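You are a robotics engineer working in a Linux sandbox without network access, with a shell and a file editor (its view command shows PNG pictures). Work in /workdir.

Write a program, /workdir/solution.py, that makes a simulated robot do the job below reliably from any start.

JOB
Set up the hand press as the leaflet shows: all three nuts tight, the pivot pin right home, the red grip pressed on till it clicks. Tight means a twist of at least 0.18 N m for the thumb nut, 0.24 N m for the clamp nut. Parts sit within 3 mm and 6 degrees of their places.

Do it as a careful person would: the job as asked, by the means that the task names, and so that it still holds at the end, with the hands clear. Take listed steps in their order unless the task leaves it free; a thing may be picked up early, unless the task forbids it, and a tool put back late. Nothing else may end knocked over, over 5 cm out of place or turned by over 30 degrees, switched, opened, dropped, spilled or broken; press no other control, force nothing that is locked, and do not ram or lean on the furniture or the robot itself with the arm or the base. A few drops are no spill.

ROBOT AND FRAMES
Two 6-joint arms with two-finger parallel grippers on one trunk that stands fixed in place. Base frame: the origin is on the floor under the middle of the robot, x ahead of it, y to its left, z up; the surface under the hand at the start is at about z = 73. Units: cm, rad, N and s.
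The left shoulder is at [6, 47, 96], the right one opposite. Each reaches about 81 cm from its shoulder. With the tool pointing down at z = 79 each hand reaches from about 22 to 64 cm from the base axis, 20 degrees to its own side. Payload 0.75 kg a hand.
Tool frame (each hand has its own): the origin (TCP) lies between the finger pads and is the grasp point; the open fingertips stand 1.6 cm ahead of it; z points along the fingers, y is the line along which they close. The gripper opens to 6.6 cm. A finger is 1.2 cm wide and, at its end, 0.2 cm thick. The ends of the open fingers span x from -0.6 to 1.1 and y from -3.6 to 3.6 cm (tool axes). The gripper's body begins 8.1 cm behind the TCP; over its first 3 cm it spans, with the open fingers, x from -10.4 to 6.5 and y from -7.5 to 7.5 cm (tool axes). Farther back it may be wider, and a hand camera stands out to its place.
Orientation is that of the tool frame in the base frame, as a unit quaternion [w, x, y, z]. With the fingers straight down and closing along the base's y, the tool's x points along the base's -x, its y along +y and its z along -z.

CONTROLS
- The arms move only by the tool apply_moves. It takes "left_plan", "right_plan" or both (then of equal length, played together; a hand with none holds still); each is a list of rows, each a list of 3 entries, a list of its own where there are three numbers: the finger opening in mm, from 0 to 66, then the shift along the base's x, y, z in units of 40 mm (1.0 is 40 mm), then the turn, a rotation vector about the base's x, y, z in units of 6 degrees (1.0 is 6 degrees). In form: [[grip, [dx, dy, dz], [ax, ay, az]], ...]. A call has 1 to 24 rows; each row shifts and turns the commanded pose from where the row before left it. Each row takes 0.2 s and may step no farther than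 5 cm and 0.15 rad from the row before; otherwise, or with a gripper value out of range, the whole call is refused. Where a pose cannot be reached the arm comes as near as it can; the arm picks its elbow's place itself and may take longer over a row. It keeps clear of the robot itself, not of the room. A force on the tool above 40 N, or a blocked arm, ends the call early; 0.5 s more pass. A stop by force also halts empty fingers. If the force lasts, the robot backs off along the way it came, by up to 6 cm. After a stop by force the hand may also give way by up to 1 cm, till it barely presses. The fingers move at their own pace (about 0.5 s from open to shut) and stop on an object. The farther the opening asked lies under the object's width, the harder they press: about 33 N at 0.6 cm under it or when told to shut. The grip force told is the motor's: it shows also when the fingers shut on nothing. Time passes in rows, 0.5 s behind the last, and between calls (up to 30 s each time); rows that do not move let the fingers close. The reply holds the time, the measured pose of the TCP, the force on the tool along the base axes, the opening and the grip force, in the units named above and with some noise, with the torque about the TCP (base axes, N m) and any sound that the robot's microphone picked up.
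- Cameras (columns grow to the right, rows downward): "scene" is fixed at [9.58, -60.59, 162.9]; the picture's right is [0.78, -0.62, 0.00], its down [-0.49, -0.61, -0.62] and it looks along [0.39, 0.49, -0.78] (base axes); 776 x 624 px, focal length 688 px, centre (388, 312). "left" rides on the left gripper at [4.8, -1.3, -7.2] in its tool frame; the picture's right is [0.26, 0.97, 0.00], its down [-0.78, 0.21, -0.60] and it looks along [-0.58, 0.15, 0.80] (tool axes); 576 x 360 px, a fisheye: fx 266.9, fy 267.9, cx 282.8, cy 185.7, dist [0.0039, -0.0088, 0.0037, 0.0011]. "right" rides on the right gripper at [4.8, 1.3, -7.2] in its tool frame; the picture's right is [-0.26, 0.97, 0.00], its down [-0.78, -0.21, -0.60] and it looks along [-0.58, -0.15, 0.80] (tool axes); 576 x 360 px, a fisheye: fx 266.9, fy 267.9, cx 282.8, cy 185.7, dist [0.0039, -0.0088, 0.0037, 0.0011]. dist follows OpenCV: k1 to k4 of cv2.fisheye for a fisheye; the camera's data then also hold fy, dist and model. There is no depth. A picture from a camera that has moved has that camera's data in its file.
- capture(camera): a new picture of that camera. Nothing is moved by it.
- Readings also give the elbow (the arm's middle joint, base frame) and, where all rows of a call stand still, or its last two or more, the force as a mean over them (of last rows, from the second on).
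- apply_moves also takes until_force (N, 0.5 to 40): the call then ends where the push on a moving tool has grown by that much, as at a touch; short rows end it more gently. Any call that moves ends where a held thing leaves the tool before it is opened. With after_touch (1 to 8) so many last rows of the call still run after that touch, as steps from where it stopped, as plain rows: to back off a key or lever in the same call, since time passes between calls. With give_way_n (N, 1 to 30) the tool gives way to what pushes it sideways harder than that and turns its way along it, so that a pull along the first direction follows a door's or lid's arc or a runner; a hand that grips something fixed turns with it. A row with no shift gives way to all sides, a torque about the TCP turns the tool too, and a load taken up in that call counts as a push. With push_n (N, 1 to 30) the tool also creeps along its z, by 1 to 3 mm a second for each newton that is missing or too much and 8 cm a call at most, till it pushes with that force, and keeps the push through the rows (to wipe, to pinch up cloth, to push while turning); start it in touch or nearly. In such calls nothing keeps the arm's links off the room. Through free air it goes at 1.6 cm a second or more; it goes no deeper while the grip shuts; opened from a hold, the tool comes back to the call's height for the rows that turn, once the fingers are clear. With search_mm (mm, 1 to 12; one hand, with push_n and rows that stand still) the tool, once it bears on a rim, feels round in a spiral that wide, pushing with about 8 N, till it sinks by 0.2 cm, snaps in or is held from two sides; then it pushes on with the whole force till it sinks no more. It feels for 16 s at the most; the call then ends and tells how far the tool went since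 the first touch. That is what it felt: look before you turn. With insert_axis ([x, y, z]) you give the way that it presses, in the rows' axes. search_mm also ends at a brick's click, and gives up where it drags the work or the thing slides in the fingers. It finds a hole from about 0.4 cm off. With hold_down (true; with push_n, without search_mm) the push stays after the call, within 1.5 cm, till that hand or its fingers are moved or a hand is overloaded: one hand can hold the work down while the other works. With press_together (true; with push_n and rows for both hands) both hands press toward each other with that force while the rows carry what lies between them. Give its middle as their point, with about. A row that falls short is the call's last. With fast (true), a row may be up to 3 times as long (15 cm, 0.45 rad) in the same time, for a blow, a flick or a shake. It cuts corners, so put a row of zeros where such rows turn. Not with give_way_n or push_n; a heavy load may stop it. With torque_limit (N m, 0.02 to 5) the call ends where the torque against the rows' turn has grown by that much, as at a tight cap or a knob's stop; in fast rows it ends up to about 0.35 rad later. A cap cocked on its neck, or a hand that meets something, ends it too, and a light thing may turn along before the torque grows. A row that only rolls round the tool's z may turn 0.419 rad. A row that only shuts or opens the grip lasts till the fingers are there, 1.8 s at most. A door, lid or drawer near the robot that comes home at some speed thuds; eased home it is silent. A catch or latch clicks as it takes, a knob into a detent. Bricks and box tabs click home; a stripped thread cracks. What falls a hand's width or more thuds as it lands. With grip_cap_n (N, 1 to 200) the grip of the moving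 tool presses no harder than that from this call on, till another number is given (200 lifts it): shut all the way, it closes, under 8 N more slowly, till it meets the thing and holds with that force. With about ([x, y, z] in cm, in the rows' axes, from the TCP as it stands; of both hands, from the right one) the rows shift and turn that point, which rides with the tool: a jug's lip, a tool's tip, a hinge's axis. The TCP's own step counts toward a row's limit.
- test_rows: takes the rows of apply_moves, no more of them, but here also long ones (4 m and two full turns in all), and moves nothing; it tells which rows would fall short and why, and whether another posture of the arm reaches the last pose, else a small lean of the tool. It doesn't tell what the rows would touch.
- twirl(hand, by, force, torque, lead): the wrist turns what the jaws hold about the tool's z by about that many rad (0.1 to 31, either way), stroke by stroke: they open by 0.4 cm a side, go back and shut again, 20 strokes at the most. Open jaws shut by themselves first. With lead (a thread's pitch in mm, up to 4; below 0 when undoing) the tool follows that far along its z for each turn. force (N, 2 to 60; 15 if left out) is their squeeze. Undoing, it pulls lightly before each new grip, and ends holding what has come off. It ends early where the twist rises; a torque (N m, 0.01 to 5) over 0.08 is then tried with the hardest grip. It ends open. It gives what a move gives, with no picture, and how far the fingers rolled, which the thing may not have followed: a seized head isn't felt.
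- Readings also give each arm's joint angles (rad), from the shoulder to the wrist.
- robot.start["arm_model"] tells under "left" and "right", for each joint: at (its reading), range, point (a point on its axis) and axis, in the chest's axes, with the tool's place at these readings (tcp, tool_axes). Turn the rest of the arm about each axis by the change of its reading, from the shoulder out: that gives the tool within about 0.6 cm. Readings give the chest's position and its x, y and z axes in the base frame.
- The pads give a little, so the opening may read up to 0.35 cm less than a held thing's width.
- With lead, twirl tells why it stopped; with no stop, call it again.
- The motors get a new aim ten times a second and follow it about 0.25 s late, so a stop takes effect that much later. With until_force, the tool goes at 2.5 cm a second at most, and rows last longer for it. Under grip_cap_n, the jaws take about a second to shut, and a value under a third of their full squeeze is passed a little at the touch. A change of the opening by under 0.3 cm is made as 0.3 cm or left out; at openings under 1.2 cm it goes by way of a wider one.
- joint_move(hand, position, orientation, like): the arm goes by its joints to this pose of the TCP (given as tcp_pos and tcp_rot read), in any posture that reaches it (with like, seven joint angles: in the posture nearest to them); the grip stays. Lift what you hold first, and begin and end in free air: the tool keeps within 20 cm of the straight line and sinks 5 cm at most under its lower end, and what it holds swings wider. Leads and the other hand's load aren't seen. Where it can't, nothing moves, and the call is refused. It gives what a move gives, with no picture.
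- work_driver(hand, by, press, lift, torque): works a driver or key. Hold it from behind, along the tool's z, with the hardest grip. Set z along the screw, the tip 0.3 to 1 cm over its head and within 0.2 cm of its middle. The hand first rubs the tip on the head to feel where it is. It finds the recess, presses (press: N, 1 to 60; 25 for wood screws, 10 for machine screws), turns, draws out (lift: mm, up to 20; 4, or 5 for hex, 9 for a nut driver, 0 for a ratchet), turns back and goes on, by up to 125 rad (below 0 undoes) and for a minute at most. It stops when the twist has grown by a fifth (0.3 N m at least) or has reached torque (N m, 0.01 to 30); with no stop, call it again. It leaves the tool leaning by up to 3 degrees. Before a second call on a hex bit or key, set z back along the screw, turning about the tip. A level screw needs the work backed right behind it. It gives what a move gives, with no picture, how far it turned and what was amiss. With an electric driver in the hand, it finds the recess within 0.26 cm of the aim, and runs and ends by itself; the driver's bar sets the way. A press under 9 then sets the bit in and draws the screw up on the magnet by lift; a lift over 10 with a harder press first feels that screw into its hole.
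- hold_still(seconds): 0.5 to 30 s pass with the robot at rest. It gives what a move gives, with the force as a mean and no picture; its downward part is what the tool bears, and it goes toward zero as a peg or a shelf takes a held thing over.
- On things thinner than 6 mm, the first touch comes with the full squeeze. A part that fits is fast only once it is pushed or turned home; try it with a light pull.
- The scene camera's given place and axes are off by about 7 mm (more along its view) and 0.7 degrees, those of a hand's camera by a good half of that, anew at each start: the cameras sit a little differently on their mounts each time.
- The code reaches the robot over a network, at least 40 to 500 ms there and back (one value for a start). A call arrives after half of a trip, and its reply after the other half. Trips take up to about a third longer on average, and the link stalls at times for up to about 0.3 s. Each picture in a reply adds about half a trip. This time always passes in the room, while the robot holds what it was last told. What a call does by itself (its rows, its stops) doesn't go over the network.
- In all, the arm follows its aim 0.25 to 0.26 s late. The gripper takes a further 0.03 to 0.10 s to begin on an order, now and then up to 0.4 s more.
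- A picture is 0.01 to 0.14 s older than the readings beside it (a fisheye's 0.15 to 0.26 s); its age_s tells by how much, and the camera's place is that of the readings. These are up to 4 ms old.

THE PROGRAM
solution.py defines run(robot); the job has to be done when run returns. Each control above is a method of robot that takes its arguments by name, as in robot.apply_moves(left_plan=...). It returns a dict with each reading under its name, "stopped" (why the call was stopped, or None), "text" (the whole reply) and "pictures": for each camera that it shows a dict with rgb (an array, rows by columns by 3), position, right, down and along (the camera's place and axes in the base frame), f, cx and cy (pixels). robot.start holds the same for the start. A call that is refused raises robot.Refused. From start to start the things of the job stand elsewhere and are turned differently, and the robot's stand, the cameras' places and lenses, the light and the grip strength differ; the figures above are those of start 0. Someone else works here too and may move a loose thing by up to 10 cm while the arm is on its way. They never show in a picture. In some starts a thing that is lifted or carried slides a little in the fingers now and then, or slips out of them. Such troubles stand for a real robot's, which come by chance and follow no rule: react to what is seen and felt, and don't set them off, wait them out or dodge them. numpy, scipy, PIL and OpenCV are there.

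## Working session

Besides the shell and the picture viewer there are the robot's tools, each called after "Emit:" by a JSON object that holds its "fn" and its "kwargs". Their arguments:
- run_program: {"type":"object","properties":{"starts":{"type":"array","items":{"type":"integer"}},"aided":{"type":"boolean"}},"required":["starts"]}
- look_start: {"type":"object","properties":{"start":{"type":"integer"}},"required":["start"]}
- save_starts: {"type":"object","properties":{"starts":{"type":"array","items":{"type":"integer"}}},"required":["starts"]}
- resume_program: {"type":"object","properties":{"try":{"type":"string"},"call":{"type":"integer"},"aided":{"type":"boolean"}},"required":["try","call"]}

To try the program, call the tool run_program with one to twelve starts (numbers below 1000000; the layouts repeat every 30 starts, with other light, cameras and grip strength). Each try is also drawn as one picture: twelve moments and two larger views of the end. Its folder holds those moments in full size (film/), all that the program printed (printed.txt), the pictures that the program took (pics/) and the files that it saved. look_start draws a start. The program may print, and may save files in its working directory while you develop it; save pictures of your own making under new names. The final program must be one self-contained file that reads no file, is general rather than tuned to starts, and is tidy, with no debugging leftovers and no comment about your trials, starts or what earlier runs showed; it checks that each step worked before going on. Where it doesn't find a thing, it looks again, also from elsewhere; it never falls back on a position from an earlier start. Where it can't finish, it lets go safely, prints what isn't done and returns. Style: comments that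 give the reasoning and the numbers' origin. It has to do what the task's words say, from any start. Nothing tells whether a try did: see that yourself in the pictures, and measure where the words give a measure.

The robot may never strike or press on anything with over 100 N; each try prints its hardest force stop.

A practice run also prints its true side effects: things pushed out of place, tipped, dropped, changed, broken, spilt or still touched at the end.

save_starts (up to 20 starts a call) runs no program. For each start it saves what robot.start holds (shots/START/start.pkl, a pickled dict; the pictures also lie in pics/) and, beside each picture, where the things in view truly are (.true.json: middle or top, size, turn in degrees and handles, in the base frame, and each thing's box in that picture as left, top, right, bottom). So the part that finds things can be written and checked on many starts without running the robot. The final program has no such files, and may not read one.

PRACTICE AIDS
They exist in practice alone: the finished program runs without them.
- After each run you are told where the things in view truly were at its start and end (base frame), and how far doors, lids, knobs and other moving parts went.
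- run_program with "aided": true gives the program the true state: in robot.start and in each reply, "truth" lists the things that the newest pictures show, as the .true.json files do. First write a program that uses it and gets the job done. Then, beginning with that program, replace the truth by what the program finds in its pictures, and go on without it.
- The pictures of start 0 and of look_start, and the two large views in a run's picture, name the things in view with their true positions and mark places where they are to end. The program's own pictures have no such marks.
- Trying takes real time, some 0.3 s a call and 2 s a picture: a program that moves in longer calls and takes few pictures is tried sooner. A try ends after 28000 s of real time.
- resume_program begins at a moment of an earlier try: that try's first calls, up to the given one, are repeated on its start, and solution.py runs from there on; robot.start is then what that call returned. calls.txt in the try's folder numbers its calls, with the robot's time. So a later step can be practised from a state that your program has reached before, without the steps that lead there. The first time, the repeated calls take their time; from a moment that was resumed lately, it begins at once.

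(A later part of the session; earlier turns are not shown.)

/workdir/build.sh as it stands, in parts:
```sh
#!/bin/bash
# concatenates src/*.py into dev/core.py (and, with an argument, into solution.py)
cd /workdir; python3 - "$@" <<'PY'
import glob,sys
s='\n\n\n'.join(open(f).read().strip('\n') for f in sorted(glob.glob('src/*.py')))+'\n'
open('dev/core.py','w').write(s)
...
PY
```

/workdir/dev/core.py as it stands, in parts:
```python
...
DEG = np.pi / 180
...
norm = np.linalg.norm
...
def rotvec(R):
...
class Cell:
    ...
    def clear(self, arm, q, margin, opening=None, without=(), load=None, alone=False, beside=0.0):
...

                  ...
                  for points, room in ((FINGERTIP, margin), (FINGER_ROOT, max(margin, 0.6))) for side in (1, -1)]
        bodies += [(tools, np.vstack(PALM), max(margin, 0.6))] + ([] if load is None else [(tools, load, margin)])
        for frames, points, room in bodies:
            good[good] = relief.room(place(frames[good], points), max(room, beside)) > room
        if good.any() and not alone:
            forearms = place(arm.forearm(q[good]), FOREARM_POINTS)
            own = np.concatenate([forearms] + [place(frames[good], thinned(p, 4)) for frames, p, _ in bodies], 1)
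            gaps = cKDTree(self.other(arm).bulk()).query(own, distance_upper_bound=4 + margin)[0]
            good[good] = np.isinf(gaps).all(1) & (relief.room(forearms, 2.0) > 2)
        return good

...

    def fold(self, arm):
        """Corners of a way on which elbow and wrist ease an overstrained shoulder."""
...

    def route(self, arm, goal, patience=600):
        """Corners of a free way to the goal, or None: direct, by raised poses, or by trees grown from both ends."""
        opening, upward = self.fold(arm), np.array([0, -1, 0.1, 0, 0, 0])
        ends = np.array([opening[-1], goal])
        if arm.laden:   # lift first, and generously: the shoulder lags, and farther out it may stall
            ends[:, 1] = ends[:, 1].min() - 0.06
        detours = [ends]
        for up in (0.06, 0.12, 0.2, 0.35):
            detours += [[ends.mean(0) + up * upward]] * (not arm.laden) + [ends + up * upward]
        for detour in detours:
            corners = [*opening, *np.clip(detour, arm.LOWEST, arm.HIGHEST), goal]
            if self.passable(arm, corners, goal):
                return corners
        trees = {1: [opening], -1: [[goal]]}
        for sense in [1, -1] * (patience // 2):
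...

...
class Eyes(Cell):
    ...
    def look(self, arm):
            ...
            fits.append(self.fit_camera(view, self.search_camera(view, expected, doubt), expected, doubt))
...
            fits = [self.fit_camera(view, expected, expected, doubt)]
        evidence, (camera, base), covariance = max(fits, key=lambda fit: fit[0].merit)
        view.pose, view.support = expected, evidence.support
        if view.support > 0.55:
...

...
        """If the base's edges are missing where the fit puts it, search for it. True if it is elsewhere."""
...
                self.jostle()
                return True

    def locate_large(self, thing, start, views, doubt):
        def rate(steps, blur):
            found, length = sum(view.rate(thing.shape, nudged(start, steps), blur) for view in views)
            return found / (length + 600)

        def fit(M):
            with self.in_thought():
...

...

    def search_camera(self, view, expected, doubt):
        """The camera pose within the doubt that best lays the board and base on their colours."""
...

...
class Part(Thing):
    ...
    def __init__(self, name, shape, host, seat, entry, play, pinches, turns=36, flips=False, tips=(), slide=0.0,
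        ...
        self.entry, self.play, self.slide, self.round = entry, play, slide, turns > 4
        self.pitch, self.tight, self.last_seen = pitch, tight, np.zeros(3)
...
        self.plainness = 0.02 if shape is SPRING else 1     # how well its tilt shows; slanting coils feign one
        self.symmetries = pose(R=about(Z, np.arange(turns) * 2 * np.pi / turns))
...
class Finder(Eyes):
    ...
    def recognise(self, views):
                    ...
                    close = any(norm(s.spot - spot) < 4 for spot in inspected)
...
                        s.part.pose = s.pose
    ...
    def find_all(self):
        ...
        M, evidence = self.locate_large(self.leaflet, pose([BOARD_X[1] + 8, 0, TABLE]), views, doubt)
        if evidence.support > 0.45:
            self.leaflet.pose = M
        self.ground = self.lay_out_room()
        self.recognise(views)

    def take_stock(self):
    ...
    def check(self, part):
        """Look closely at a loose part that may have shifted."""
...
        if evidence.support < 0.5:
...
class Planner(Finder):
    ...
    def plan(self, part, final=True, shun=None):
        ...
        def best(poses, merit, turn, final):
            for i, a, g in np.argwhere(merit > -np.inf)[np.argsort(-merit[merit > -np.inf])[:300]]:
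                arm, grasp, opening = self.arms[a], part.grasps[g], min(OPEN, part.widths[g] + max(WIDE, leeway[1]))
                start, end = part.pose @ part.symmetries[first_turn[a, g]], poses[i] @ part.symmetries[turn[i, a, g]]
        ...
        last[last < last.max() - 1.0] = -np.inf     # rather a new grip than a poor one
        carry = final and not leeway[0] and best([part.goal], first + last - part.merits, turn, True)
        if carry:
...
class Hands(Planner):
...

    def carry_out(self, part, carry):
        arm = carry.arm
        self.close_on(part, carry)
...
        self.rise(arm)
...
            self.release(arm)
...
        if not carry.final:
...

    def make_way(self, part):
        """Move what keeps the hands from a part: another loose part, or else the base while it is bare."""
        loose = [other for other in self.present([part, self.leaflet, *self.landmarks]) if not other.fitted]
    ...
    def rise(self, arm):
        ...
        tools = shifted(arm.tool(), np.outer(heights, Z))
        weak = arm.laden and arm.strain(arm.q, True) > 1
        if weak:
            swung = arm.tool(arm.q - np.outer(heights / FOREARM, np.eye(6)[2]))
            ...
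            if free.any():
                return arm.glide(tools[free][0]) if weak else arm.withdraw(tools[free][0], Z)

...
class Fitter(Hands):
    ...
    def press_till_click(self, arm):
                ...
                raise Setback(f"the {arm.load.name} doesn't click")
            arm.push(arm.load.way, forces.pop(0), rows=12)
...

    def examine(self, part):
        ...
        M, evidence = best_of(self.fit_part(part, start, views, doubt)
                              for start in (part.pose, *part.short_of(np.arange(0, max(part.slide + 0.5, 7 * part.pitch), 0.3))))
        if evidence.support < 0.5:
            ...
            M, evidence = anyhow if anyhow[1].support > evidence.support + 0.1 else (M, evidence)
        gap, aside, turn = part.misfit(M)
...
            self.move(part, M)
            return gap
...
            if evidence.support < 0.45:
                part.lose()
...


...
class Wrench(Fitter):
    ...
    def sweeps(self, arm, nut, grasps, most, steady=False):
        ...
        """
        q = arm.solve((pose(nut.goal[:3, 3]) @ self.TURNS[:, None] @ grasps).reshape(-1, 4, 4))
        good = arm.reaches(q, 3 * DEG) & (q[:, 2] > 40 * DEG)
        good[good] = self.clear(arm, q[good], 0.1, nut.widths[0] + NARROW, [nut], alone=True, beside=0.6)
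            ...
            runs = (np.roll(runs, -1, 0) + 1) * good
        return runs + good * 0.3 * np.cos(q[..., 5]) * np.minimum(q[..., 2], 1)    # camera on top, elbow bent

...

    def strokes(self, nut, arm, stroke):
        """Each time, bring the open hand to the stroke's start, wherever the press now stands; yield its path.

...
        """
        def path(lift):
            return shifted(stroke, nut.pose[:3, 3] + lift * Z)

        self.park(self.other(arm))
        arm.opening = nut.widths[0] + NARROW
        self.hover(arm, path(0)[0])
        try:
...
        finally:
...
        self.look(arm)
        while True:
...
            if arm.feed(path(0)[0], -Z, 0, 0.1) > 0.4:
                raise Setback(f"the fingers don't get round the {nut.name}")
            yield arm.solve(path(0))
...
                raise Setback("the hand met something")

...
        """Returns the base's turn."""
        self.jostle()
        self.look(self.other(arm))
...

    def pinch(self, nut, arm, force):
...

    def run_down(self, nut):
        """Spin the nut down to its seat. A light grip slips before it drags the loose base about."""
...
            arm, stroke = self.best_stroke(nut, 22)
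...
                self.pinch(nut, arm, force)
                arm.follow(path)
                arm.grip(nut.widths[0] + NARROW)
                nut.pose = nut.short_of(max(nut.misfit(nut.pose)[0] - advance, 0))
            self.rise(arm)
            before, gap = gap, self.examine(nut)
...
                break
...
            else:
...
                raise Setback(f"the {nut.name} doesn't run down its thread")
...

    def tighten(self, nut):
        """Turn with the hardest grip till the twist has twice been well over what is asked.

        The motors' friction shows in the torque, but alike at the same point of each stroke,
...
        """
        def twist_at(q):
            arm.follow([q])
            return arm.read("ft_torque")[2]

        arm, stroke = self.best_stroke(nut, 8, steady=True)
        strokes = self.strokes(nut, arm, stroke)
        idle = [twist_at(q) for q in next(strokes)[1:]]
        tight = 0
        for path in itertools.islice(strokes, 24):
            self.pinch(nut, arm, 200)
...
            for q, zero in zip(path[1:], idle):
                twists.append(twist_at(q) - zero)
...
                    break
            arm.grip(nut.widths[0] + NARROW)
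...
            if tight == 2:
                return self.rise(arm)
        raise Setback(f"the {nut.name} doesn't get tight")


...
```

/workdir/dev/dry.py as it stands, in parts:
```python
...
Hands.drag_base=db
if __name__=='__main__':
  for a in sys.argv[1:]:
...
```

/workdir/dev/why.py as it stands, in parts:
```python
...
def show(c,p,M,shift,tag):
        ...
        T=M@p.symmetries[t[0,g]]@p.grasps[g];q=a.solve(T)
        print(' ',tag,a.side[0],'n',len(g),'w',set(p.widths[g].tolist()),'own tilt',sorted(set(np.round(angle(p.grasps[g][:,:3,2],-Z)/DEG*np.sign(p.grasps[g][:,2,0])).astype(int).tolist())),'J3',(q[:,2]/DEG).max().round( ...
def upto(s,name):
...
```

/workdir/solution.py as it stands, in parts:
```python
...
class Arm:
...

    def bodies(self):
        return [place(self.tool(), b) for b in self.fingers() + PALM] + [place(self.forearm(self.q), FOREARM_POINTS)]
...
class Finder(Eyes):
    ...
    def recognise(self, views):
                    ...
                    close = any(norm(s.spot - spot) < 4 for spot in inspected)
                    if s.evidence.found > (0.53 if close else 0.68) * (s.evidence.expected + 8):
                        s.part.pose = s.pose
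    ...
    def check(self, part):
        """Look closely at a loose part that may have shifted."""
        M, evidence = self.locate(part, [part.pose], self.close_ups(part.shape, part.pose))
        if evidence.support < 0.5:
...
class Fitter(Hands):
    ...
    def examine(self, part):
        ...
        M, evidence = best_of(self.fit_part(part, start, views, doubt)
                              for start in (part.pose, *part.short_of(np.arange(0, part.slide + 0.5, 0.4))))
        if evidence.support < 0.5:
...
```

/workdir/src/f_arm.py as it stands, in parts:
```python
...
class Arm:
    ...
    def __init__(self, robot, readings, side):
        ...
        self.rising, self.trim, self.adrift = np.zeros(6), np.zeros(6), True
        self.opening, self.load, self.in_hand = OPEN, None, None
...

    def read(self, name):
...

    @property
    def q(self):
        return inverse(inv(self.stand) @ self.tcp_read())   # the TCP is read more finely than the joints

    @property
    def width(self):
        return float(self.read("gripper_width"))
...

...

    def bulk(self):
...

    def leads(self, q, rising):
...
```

View /workdir/tmp/a.jpg

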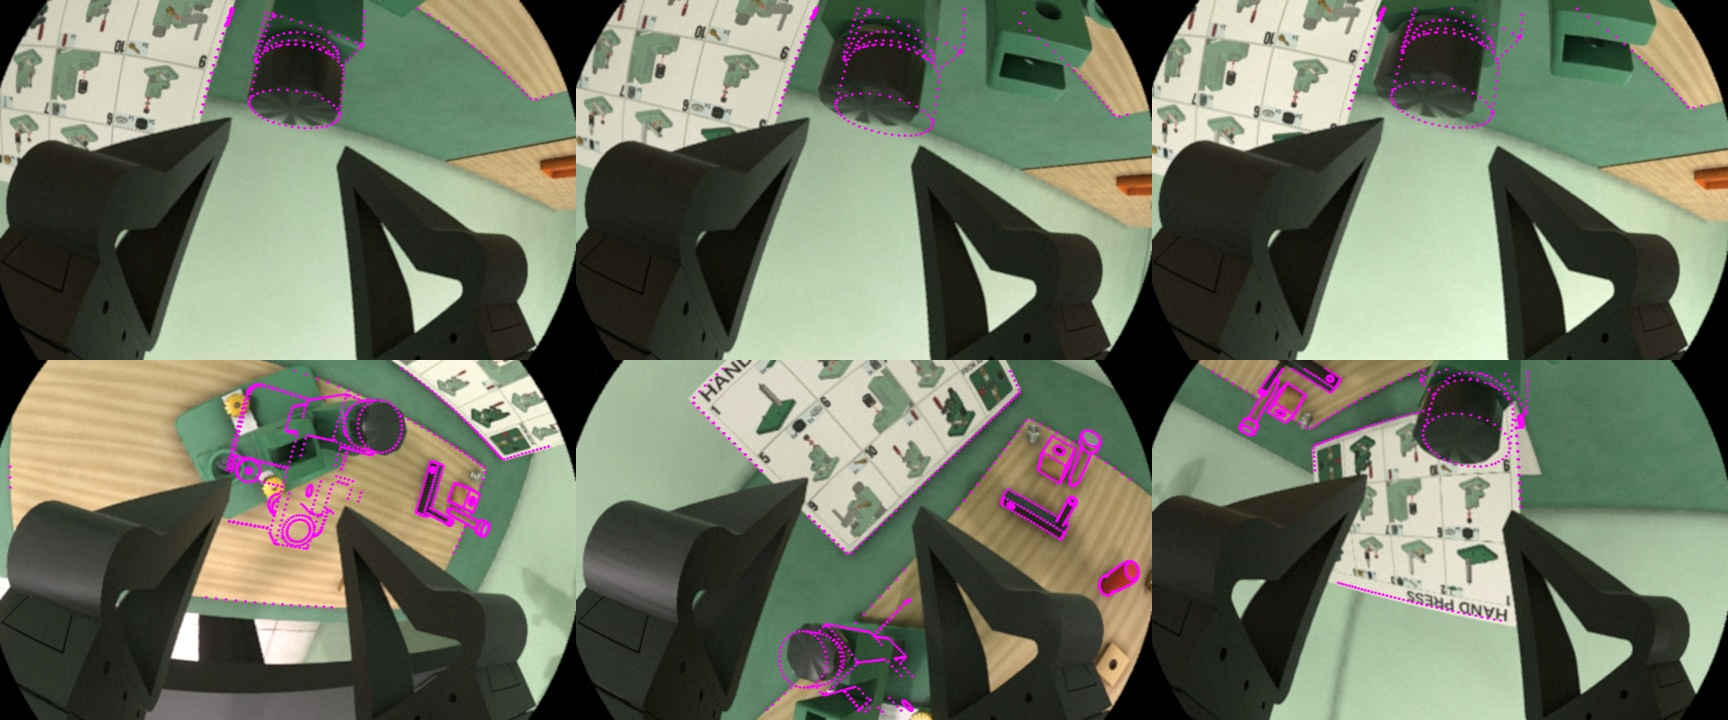

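```bash
cd /workdir && cp -r src bak/src_ctx9a && cat > /tmp/e1.py <<'EOF'
from ed import *
# arm: room kept for a stroke
sub("""        self.opening, self.load, self.in_hand = OPEN, None, None
""","""        self.opening, self.load, self.in_hand = OPEN, None, None
        self.claimed = []       # joint angles that it is about to pass through
""")
redef("    def bodies(self)","""    def bodies(self, q=None):
        q = self.q if q is None else q
        return [place(self.tool(q), b) for b in self.fingers() + PALM] + [place(self.forearm(q), FOREARM_POINTS)]
""")
redef("    def bulk(self)","""    def bulk(self):
        load = [place(self.tool(), self.load_points())] if self.load else []
        return np.vstack([body for q in (self.q, *self.claimed) for body in self.bodies(q)] + load)
""")
# base tracking
sub("""        evidence, (camera, base), covariance = max(fits, key=lambda fit: fit[0].merit)
""","""        if len(arm.sightings) >= 6 and self.catch_up_with_base(view, *fits[0][1]):
            fits = [self.fit_camera(view, expected, expected, doubt)]
        evidence, (camera, base), covariance = max(fits, key=lambda fit: fit[0].merit)
""")
sub("""    def search_camera(self, view, expected, doubt):""","""    def catch_up_with_base(self, view, camera, base):
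        \"\"\"If the base's edges are missing where the fit puts it, search for it. True if it is elsewhere.\"\"\"
        view.pose = camera
        here = view.evidence(BASE, base, self.hulls([self.base]), 2, 0 * Z)
        if here.found < 0.45 * (here.expected - 15):
            M, there = self.locate_large(self.base, base, [view], planar_doubt(25, 2.5))
            if there.support > 0.55 and there.found > 30:
                self.move(self.base, levelled(M))
                self.jostle()
                return True

    def locate_large(self, thing, start, views, doubt):
        def rate(steps, blur):
            found, length = sum(view.rate(thing.shape, nudged(start, steps), blur) for view in views)
            return found / (length + 600)

        def fit(M):
            with self.in_thought():
                self.move(thing, M)
                return self.fit_part(thing, M, views, planar_doubt(3, 1))

        return best_of(fit(nudged(start, evolve(rate, doubt, 1000, (14, 14, 14, 7, 7, 4)))) for _ in range(2))

    def search_camera(self, view, expected, doubt):""")
sub("""    def locate_large(self, thing, start, views, doubt):
        def rate(steps, blur):
            found, length = sum(view.rate(thing.shape, nudged(start, steps), blur) for view in views)
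            return found / (length + 600)

        starts = [nudged(start, evolve(rate, doubt, 1000, (14, 14, 14, 7, 7, 4))) for _ in range(2)]
        return best_of(self.fit_part(thing, M, views, planar_doubt(3, 1)) for M in starts)

""","")
# lying parts get close-ups
sub("""                    if s.evidence.found > (0.53 if close else 0.68) * (s.evidence.expected + 8):""",
"""                    # From afar, a short part that lies on its side looks much the same either way round.
                    upright = abs(s.pose[2, 2]) > 0.99 or s.part.shape is PIN
                    if s.evidence.found > (0.53 if close else 0.68 if upright else 1) * (s.evidence.expected + 8):""")
sub("""        M, evidence = self.locate(part, [part.pose], self.close_ups(part.shape, part.pose))""",
"""        starts = [turned(part.pose, about(Z, yaw * DEG), part.centre) for yaw in (0, 20, -20)]
        M, evidence = self.locate(part, starts, self.close_ups(part.shape, part.pose))""")
sub("""            if evidence.support < 0.45:
                part.lose()
                raise Setback(f"the {part.name} is no longer where it was")
            part.pose = M""","""            if evidence.support > 0.45:
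                part.pose = M
            elif norm(part.centre - part.last_seen) > 0.4:      # else it was missed here once, and was there after all
                part.lose()
                raise Setback(f"the {part.name} is no longer where it was")""")
redef("    def carry_out(","""    def carry_out(self, part, carry):
        arm = carry.arm
        self.close_on(part, carry)
        height = arm.tool()[2, 3]
        self.rise(arm)
        if arm.adrift and arm.tool()[2, 3] < height + 0.5:
            arm.strength *= 0.97 if arm.laden else 1
            self.release(arm)
            raise Setback(f"the {part.name} doesn't come up")
        if not carry.final:
            self.set_down(arm, carry.end)
""")
# nuts
redef("    def strokes(","""    def strokes(self, nut, arm, stroke):
        \"\"\"Each time, bring the open hand to the stroke's start, wherever the press now stands; yield its path.

        The working hand's camera may face away from the base, so the other hand watches that.
        \"\"\"
        def path(lift):
            return shifted(stroke, nut.pose[:3, 3] + lift * Z)

        self.park(self.other(arm))
        arm.opening = nut.widths[0] + NARROW
        self.hover(arm, path(0)[0])
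        try:
            arm.claimed = arm.solve(path(0))[::2]
            self.face(self.other(arm), place(self.base.pose, BASE.points), (24, 38), (35, 80))
        finally:
            arm.claimed = []
        self.look(arm)
        while True:
            self.watch_base(arm)
            if arm.feed(path(0)[0], -Z, 0, 0.1) > 0.4:
                raise Setback(f"the fingers don't get round the {nut.name}")
            yield arm.solve(path(0))
            back = arm.solve(path(0.4))
            reached = np.abs(back - arm.q).sum(1).argmin()      # the stroke may have ended early
            if arm.follow(back[reached::-1]):
                raise Setback("the hand met something")

    def watch_base(self, arm):
        \"\"\"Returns the base's turn.\"\"\"
        self.jostle()
        self.look(self.other(arm))
        return rotvec(self.base.pose[:3, :3])[2]
""")
redef("    def run_down(","""    def run_down(self, nut):
        \"\"\"Spin the nut down to its seat. A light grip slips before it drags the loose base about.\"\"\"
        gap, force = self.examine(nut), 5
        while gap > 0.1:
            arm, stroke = self.best_stroke(nut, 22)
            advance = 0.88 * nut.pitch * (len(stroke) - 1) / len(self.TURNS)    # the rest is lost to slip
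            for path in itertools.islice(self.strokes(nut, arm, stroke), round(gap / advance)):
                self.pinch(nut, arm, force)
                arm.follow(path)
                arm.grip(nut.widths[0] + NARROW)
                nut.pose = nut.short_of(max(nut.misfit(nut.pose)[0] - advance, 0))
            self.rise(arm)
            before, gap = gap, self.examine(nut)
            if gap < 0.6 * before:
                nut.fast = True
            elif gap < 0.18:        # it no longer sinks, and is home as far as pictures can tell
                break
            elif force < 20:
                force *= 2.2
            else:
                nut.fitted = nut.fast
                raise Setback(f"the {nut.name} doesn't run down its thread")
        nut.fast = True
""")
redef("    def tighten(","""    def tighten(self, nut):
        \"\"\"Turn with the hardest grip till the twist has twice been well over what is asked.

        The motors' friction shows in the torque, but alike at the same point of each stroke,
        so a stroke with open fingers gives the zero. To turn the base along on the board takes
        about 0.3 N m, or 0.4 with the head on; that too shows a tight nut, and ends the stroke.
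        \"\"\"
        def twist_at(q):
            arm.follow([q])
            return arm.read("ft_torque")[2]

        arm, stroke = self.best_stroke(nut, 8, steady=True)
        strokes = self.strokes(nut, arm, stroke)
        idle = [twist_at(q) for q in next(strokes)[1:]]
        tight = 0
        for path in itertools.islice(strokes, 24):
            self.pinch(nut, arm, 200)
            twists, yaw, dragged = [0], rotvec(self.base.pose[:3, :3])[2], False
            for q, zero in zip(path[1:], idle):
                twists.append(twist_at(q) - zero)
                dragged = twists[-1] > 0.7 * nut.tight and self.watch_base(arm) < yaw - 2.5 * DEG
                if np.mean(twists[-2:]) > 1.45 * nut.tight or dragged or self.readings["stopped"]:
                    break
            arm.grip(nut.widths[0] + NARROW)
            tight += max(twists) > 1.2 * nut.tight or dragged
            if tight == 2:
                return self.rise(arm)
        raise Setback(f"the {nut.name} doesn't get tight")
""")
sub("""        self.pitch, self.tight, self.last_seen = pitch, tight, np.zeros(3)
""","""        self.pitch, self.tight, self.last_seen = pitch, tight, np.zeros(3)
        self.fast = False       # once screwed or snapped on, it is never pulled at
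""")
sub("""        gap, aside, turn = part.misfit(M)
        self.move(part, M)
        if evidence.support < 0.35 or aside > 0.3 or turn > 6 * DEG or gap > part.entry + 0.1:
            part.fitted = False
            if evidence.support < 0.45:
                part.lose()
            raise Setback(f"the {part.name} isn't in its place")
        return gap""","""        gap, aside, turn = part.misfit(M)
        if evidence.support > 0.35 and aside < 0.3 and turn < 6 * DEG and gap < part.entry + 0.1:
            self.move(part, M)
            return gap
        if not part.fast:
            part.pose, part.fitted = M, False
            if evidence.support < 0.45:
                part.lose()
        raise Setback(f"the {part.name} isn't seen in its place")""")
sub("""np.arange(0, part.slide + 0.5, 0.4))))""","""np.arange(0, max(part.slide + 0.5, 7 * part.pitch), 0.3))))""")
sub("""            arm.push(arm.load.way, forces.pop(0), rows=12)
""","""            arm.push(arm.load.way, forces.pop(0), rows=12)
        arm.load.fast = True
""")
sub("""                self.rise(arm)
        self.find_again()
""","""                self.rise(arm)
        part = next((part for part in self.parts if not part.fitted), None)
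        if part in self.missing:
            gap, aside, _ = part.misfit(shifted(part.goal, part.last_seen - place(part.goal, part.shape.centre)))
            if aside < 1 and gap < part.standoff + 1:       # it may have slipped right into its place
                part.pose = part.short_of(np.clip(gap, 0, part.entry))
                with contextlib.suppress(Setback):
                    self.examine(part)
        self.find_again()
""")
EOF
PYTHONPATH=dev python3 /tmp/e1.py; ./build.sh; ./py lint.py; ./py t_base.py | tail -5
```

```text
unused from_truth
unused st
unused persistent_id
unused persistent_load
undefined choose 2142
1511 0.59 base 0.00/0 board 0.58/34 [ 0.2  -1.45  1.36]
1523 0.61 base 0.00/0 board 0.60/37 [ 0.2  -1.45  1.36]
1536 0.85 base 0.77/112 board 0.92/88 [-52.19  20.13  39.68]
1538 0.80 base 0.65/30 board 0.92/75 [-51.28  19.86  38.92]
1542 0.82 base 0.00/0 board 0.90/51 [-51.28  19.86  38.92]
```

```bash
cd /workdir && ./dbg && ./py lint.py | tail -n +5; ./dry $(seq 0 17) | cut -c1-260
```

```text
undefined choose 2376
0 t1204 cpu40 l16|r8|r22|r8|r8|
   !! head: no room above the place fetch>carry_out>close_on>close_on>hover|head lR 4s|r19|r8
3 t1334 cpu47 spacer lR 10s|l16|l8|r21|r8|l8|head lR 6s|r9|r6
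4 t1204 cpu44 l22|l8|r22|r8|l8|l16|l8
1 t1221 cpu52 fence L(0,0.5) 1s|l22|l8|r22|r8|l8|
   !! head: no free way for the arm fetch>carry_out>set_down>hover>travel|l14|l8
2 t1255 cpu49 l21|l8|r22|r8|l8|head lR 9s|r22|r8
5 t1361 cpu89 column  ram:r 18s|spacer lL 22s|l22|l8|r21|r8|l8|head lL 14s|l16|l8
6 t1347 cpu47 spacer lR 4s|l16|l8|r10|r8|l8|head lR 7s|r9|r6
9 t1326 cpu59 spacer l(12,1.4)L 14s|l22|l8|r22|r8|l8|head lL 9s|l16|l8
7 t1069 cpu57 column  10s|fence r(24,2.2)R 6s|
   !! left thumb nut: no room above the place fit>start_nut>enter>line_up>hover|r22|r8|r8|r19|r8
10 t1203 cpu56 column  9s|l22|l8|r22|r8|l8|l16|l8
8 t1384 cpu81 column  drag[-4. -0.] spacer:r(24,2.2) drag[0. 0.] 30s|l17|r8|r22|r8|r8|head lR 10s|r18|r8
11 t1224 cpu54 column  8s|l22|l8|r22|r8|l8|l16|l8
12 t1281 cpu56 spacer rL 11s|l21|l8|r16|r8|l8|l9|l6
15 t1314 cpu81 column  drag[-2. -4.] spring:l(24,1.4) drag[0. 0.] 34s|l22|l8|r22|r8|l8|l19|l8
13 t1266 cpu74 spacer l(-12,1.4)L 23s|l22|l8|r22|r8|l8|l15|l8
16 t1223 cpu50 l16|l8|r12|r8|l8|r9|r6
14 t1174 cpu51 column  8s|l22|l8|r22|r8|l8|l16|l8
17 t1177 cpu55 column  9s|l22|l8|r22|r8|l8|l16|l8
```

```bash
cd /workdir && cat > dev/dbg1.py <<'EOF'
from dry import *
import dry
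def why(c,a,q,load,tag):
    R=c.relief();T=a.tool(q);op=max(a.width,a.opening)
    F=[place(T@pose(Y*s*op/2),FINGERTIP*[1,s,1]) for s in(1,-1)]
    print(tag,a.side,(q/DEG).round(),'reach',a.reaches(q,-DEG),'strain %.2f'%a.strain(q,a.laden),'room',[round(R.room(P,1.),1) for P in(*F,place(T,np.vstack(PALM)),place(a.forearm(q),FOREARM_POINTS))+(() if load is None else (place(T,load),))],'op',op,'tcp',T[:3,3].round(1))
_h=Hands.hover
def hover(c,a,tool):
    try: _h(c,a,tool)
    except NoWay as e:
        print(e);why(c,a,a.q,a.load_points(),'now')
        for h in (0,2,4,6,9,12): why(c,a,a.solve(shifted(tool,h*Z)),a.load_points(),h)
        if a.laden: print('fold',(np.array(c.fold(a))/DEG).round())
        raise
Hands.hover=hover
exec(open('dry.py').read().split("if __name__=='__main__':")[1].replace('\n  ','\n'))
EOF
(./py dbg1.py 0:head 1:head & ./py dbg1.py 7:fence:die:spacer:left; wait) | sed 's/np\.[a-z0-9]*//g;s/[()]//g' | cut -c1-200
```

```text
no room above the place
now left [-21.  37.  97. -77.  34. -70.] reach True strain 0.94 room [6.8, 6.8, 6.3, 18.1, 2.5] op 3.2 tcp [ 2.7 25.1  8. ]
0 left [-74.  52.  73.  63.  46.  79.] reach True strain 1.06 room [4.3, 4.3, -5.2, 7.2, -0.0] op 3.2 tcp [-15.9   0.8   5.5]
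2 left [-74.  49.  73.  61.  47.  81.] reach True strain 1.06 room [6.3, 6.3, -3.2, 9.1, 2.0] op 3.2 tcp [-15.9   0.8   7.5]
4 left [-74.  47.  73.  59.  48.  84.] reach True strain 1.06 room [8.3, 8.3, -1.2, 11.1, 4.0] op 3.2 tcp [-15.9   0.8   9.5]
6 left [-74.  45.  73.  57.  49.  86.] reach True strain 1.05 room [10.3, 10.3, 0.8, 13.0, 6.0] op 3.2 tcp [-15.9   0.8  11.5]
9 left [-74.  42.  72.  55.  51.  90.] reach True strain 1.04 room [13.3, 13.3, 3.8, 16.0, 9.0] op 3.2 tcp [-15.9   0.8  14.5]
12 left [-74.  40.  71.  52.  54.  94.] reach True strain 1.04 room [16.3, 16.3, 6.8, 18.9, 12.0] op 3.2 tcp [-15.9   0.8  17.5]
fold [[-21.  37.  97. -77.  34. -70.]]
0 t21 cpu1 
   !! head: no room above the place fetch>carry_out>set_down>hover>hover
no free way for the arm
now left [ -18.   59.   51.  -44.   45. -115.] reach True strain 1.16 room [8.0, 7.6, 7.0, 18.1, 2.5] op 3.6 tcp [16.1 15.2  8.2]
0 left [-55.  25. 131.  88.  46.  35.] reach True strain 0.66 room [4.9, 4.9, 5.4, 12.8, -0.0] op 3.6 tcp [-13.5  23.6   6.1]
2 left [-55.  21. 131.  84.  46.  41.] reach True strain 0.64 room [6.9, 6.9, 7.4, 14.6, 2.0] op 3.6 tcp [-13.5  23.6   8.1]
4 left [-55.  17. 131.  80.  47.  46.] reach True strain 0.63 room [8.9, 8.9, 9.4, 16.4, 4.0] op 3.6 tcp [-13.5  23.6  10.1]
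6 left [-55.  14. 131.  76.  48.  51.] reach True strain 0.62 room [10.9, 10.9, 11.4, 14.5, 6.0] op 3.6 tcp [-13.5  23.6  12.1]
9 left [-55.   9. 130.  71.  50.  59.] reach True strain 0.60 room [13.9, 13.9, 14.4, 12.2, 9.0] op 3.6 tcp [-13.5  23.6  15.1]
12 left [-55.   4. 128.  66.  52.  67.] reach True strain 0.58 room [16.9, 16.9, 17.4, 10.1, 12.0] op 3.6 tcp [-13.5  23.6  18.1]
fold [[ -18.   59.   51.  -44.   45. -115.]]
1 t21 cpu7 
   !! head: no free way for the arm fetch>carry_out>set_down>hover>hover>travel
no room above the place
now left [-47.  29. 105.   1.  32.  -2.] reach True strain 0.65 room [2.8, 2.8, 8.3, 18.6, 2.5] op 2.45 tcp [-7.7 16.8  4.6]
0 left [-54.  58.  44.  14.  76. -92.] reach True strain 0.90 room [1.3, 1.3, -1.0, 19.8, 1.0] op 2.45 tcp [-1.3  5.1  7.1]
2 left [-54.  57.  43.  14.  78. -91.] reach False strain 0.90 room [3.3, 3.3, 1.0, 21.8, 3.0] op 2.45 tcp [-1.3  5.1  9.1]
4 left [-54.  56.  41.  14.  81. -91.] reach False strain 0.89 room [5.3, 5.3, 3.0, 23.7, 5.0] op 2.45 tcp [-1.3  5.1 11.1]
6 left [-54.  55.  38.  13.  84. -90.] reach False strain 0.89 room [7.3, 7.3, 5.0, 24.1, 7.0] op 2.45 tcp [-1.3  5.1 13.1]
9 left [-54.  55.  33.  13.  90. -89.] reach False strain 0.89 room [10.3, 10.3, 8.0, 23.9, 10.0] op 2.45 tcp [-1.3  5.1 16.1]
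12 left [-54.  57.  24.  14.  97. -87.] reach False strain 0.90 room [13.3, 13.3, 11.0, 22.6, 13.0] op 2.45 tcp [-1.3  5.1 19.1]
7 t311 cpu15 fence r24,2.2R 7s|
   !! left thumb nut: no room above the place fit>start_nut>enter>line_up>hover>hover|r8
```

```bash
cd /workdir && sed -i "s/        if a.laden: print('fold'.*/        q=a.solve(shifted(tool,np.outer(np.arange(0,18,2),Z)));print([c.clear(a,q,m,load=a.load_points(),alone=al).astype(int) for m in(2.,1.) for al in(1,0)],c.other(a).tool()[:3,3])\n        b=random.normal(size=(3000,6))*[.15,0,.4,.8,.8,.4];q=a.q+b[np.argsort(norm(b,axis=1))];q=q[a.strain(q,1)<.99];g=c.clear(a,q,2.,load=a.load_points());print(len(q),a.reaches(q).sum(),g.sum(),(q[g][:3]\/DEG).round());cv2.imwrite('\/workdir\/tmp\/a.jpg',cv2.resize(__import__('why').pic(c),None,fx=1.5,fy=1.5))/; s/for h in (0,2,4,6,9,12)/for h in (0,)/" dev/dbg1.py; ./py dbg1.py 0:head 1:head | sed 's/np\.[a-z0-9]*//g;s/[()]//g' | cut -c1-250
```

```text
no room above the place
now left [-21.  37.  97. -77.  34. -70.] reach True strain 0.94 room [6.8, 6.8, 6.3, 18.1, 2.5] op 3.2 tcp [ 2.7 25.1  8. ]
0 left [-74.  52.  73.  63.  46.  79.] reach True strain 1.06 room [4.3, 4.3, -5.2, 7.2, -0.0] op 3.2 tcp [-15.9   0.8   5.5]
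[array[0, 0, 0, 0, 1, 1, 1, 1, 1], array[0, 0, 0, 0, 0, 0, 0, 0, 0], array[0, 0, 0, 0, 1, 1, 1, 1, 1], array[0, 0, 0, 0, 0, 0, 0, 0, 0]] [ -8.89 -34.5   33.06]
2098 1270 425 [[-19.  37.  93. -77.  38. -68.]
 [-26.  37.  96. -76.  32. -73.]
 [-18.  37.  91. -76.  35. -76.]]
0 t21 cpu1 
   !! head: no room above the place fetch>carry_out>set_down>hover>hover
no free way for the arm
now left [ -18.   59.   51.  -44.   45. -115.] reach True strain 1.16 room [8.0, 7.6, 7.0, 18.1, 2.5] op 3.6 tcp [16.1 15.2  8.2]
0 left [-10.  45.  86. -27.  91. -27.] reach True strain 0.84 room [4.9, 4.9, 4.5, 16.4, -0.0] op 3.6 tcp [-10.7  28.8   6.1]
[array[0, 0, 1, 1, 1, 1, 1, 1, 1], array[0, 0, 1, 1, 1, 1, 1, 1, 1], array[0, 1, 1, 1, 1, 1, 1, 1, 1], array[0, 1, 1, 1, 1, 1, 1, 1, 1]] [ -8.73 -44.5   32.94]
457 173 0 []
1 t21 cpu5 
   !! head: no free way for the arm fetch>carry_out>set_down>hover>hover>travel
```

View /workdir/tmp/a.jpg

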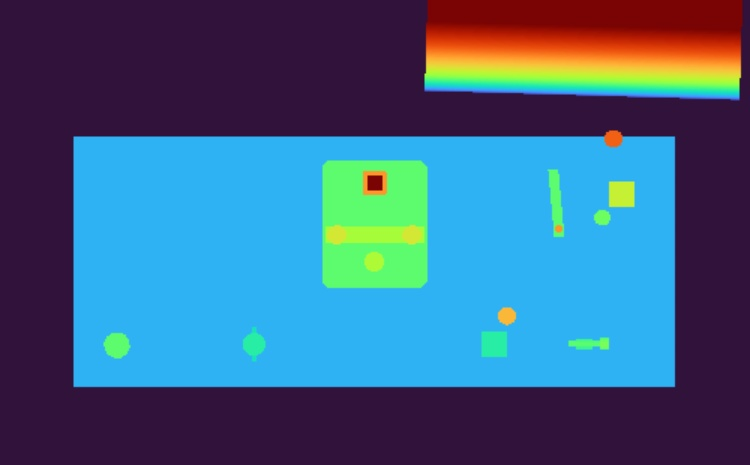

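```bash
cd /workdir && cat > /tmp/e1.py <<'EOF'
from ed import *
sub("""        if good.any() and not alone:
            forearms = place(arm.forearm(q[good]), FOREARM_POINTS)
            own = np.concatenate([forearms] + [place(frames[good], thinned(p, 4)) for frames, p, _ in bodies], 1)
            gaps = cKDTree(self.other(arm).bulk()).query(own, distance_upper_bound=4 + margin)[0]
            good[good] = np.isinf(gaps).all(1) & (relief.room(forearms, 2.0) > 2)
        return good""","""        if good.any() and not alone:
            own = np.concatenate([place(frames[good], thinned(points, 4)) for frames, points, _ in bodies], 1)
            good[good] = np.isinf(cKDTree(self.other(arm).bulk()).query(own, distance_upper_bound=4 + margin)[0]).all(1)
        return good""")
sub("""        bodies += [(tools, np.vstack(PALM), max(margin, 0.6))] + ([] if load is None else [(tools, load, margin)])
""","""        bodies += [(tools, np.vstack(PALM), max(margin, 0.6)), (arm.forearm(q), FOREARM_POINTS, 2.0)]
        bodies += [] if load is None else [(tools, load, margin)]
""")
redef("    def fold(","")
sub("""        opening, upward = self.fold(arm), np.array([0, -1, 0.1, 0, 0, 0])
        ends = np.array([opening[-1], goal])
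        if arm.laden:   # lift first, and generously: the shoulder lags, and farther out it may stall
            ends[:, 1] = ends[:, 1].min() - 0.06
        detours = [ends]
        for up in (0.06, 0.12, 0.2, 0.35):
            detours += [[ends.mean(0) + up * upward]] * (not arm.laden) + [ends + up * upward]
        for detour in detours:
            corners = [*opening, *np.clip(detour, arm.LOWEST, arm.HIGHEST), goal]
            if self.passable(arm, corners, goal):
                return corners
        trees = {1: [opening], -1: [[goal]]}""","""        ends, upward = np.array([arm.q, goal]), np.array([0, -1, 0.1, 0, 0, 0])
        if arm.overstrained:
            upward = np.array([0, 0, -2, 0, 0, 0])
        elif arm.laden:     # lift first, and generously: the shoulder lags, and farther out it may stall
            ends[:, 1] = ends[:, 1].min() - 0.06
        detours = [ends]
        for up in (0.06, 0.12, 0.2, 0.35):
            detours += [[ends.mean(0) + up * upward]] * (not arm.laden) + [ends + up * upward]
        for detour in detours:
            corners = [arm.q, *np.clip(detour, arm.LOWEST, arm.HIGHEST), goal]
            if self.passable(arm, corners, goal):
                return corners
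        trees = {1: [[arm.q]], -1: [[goal]]}""")
sub("""    @property
    def shoulder(self):""","""    @property
    def overstrained(self):
        return self.laden and self.strain(self.q, True) > 1

    @property
    def shoulder(self):""")
sub("""        weak = arm.laden and arm.strain(arm.q, True) > 1
        if weak:""","""        if arm.overstrained:""")
sub("arm.glide(tools[free][0]) if weak else","arm.glide(tools[free][0]) if arm.overstrained else")
sub("""            for i, a, g in np.argwhere(merit > -np.inf)[np.argsort(-merit[merit > -np.inf])[:300]]:
                arm, grasp, opening""","""            for a, arm in enumerate(self.arms if part.shape is HEAD else []):
                # Too weak to lift it, the shoulder can only take it where it needn't rise.
                i, g = np.nonzero(merit[:, a] > -np.inf)
                before = arm.solve(part.pose @ part.grasps[g])
                after = arm.solve(shifted(poses[i], (2.5 + final * part.standoff) * Z) @ part.grasps[g])
                merit[i, a, g] -= np.where((arm.strain(before, True) > 1) & (after[:, 1] < before[:, 1] + DEG), np.inf, 0)
            for i, a, g in np.argwhere(merit > -np.inf)[np.argsort(-merit[merit > -np.inf])[:300]]:
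                arm, grasp, opening""")
sub("best([part.goal], first","best(part.goal[None], first")
sub("""        return runs + good * 0.3 * np.cos(q[..., 5]) * np.minimum(q[..., 2], 1)    # camera on top, elbow bent""",
"""        runs = runs + good * 0.3 * np.cos(q[..., 5]) * np.minimum(q[..., 2], 1)    # camera on top, elbow bent
        return runs * arm.reaches(arm.solve(shifted(tools, 8 * Z))).reshape(runs.shape)     # it comes from above""")
sub("""        q = arm.solve((pose(nut.goal[:3, 3]) @ self.TURNS[:, None] @ grasps).reshape(-1, 4, 4))
""","""        tools = (pose(nut.goal[:3, 3]) @ self.TURNS[:, None] @ grasps).reshape(-1, 4, 4)
        q = arm.solve(tools)
""")
EOF
PYTHONPATH=dev python3 /tmp/e1.py; ./build.sh; ./dry 0 1 7 12 $(seq 18 29) | cut -c1-260
```

```text
0 t1317 cpu59 column  9s|l16|r8|r22|r8|r8|head llR 15s|r18|r8
12 t1311 cpu65 spacer rL 11s|l21|l8|r16|r8|l8|head lL 12s|l9|l6
1 t1318 cpu55 fence L(0,0.5) 1s|l22|l8|r22|r8|l8|head lL 11s|l14|l8
18 t1261 cpu64 column  9s|spacer lL 14s|l22|l8|r21|r8|l8|l14|l7
19 t1227 cpu49 column  8s|l22|l8|r22|r8|l8|head lL 12s|l16|l8
7 t1222 cpu70 column  12s|fence r(24,2.2)R 8s|l22|r8|r22|r8|r8|r19|r8
20 t1234 cpu65 column  9s|l22|l8|r22|r8|l8|head lR 14s|r15|r8
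23 t1162 cpu60 column  10s|l22|l8|r22|r8|l8|r19|r8
21 t1224 cpu56 column  9s|l22|l8|r22|r8|l8|head lR 11s|r15|r8
24 t1314 cpu80 column  9s|spacer l(-12,1.4)L 21s|l22|l8|r22|r8|l8|head lL 13s|l16|l8
22 t1308 cpu68 die lL 10s|spacer lR 21s|l16|l8|r21|r8|l8|r9|r6
26 t1260 cpu51 spacer lL 6s|l21|l8|r16|r8|l8|l9|l6
25 t1410 cpu104 column  drag[-5.  5.] spring:r drag[0. 0.] 47s|spacer lL 17s|l22|l8|r22|r8|l8|l16|l8
29 t1224 cpu65 column  12s|l16|r8|r22|r8|r8|head lR 10s|r18|r8
27 t1311 cpu76 column  9s|spacer lR 23s|l16|r8|r22|r8|r8|head lR 9s|r18|r8
```

```bash
cd /workdir && cat > dev/mode.py <<'EOF'
WALL=62;Job.TRIES=4;Job.screw_on=Job.fit
def choose(c,S): return [s for s in S if 'again' not in s[0]]
EOF
./dbg && ./py lint.py | tail -n +5
```

```text
undefined choose 2376
```

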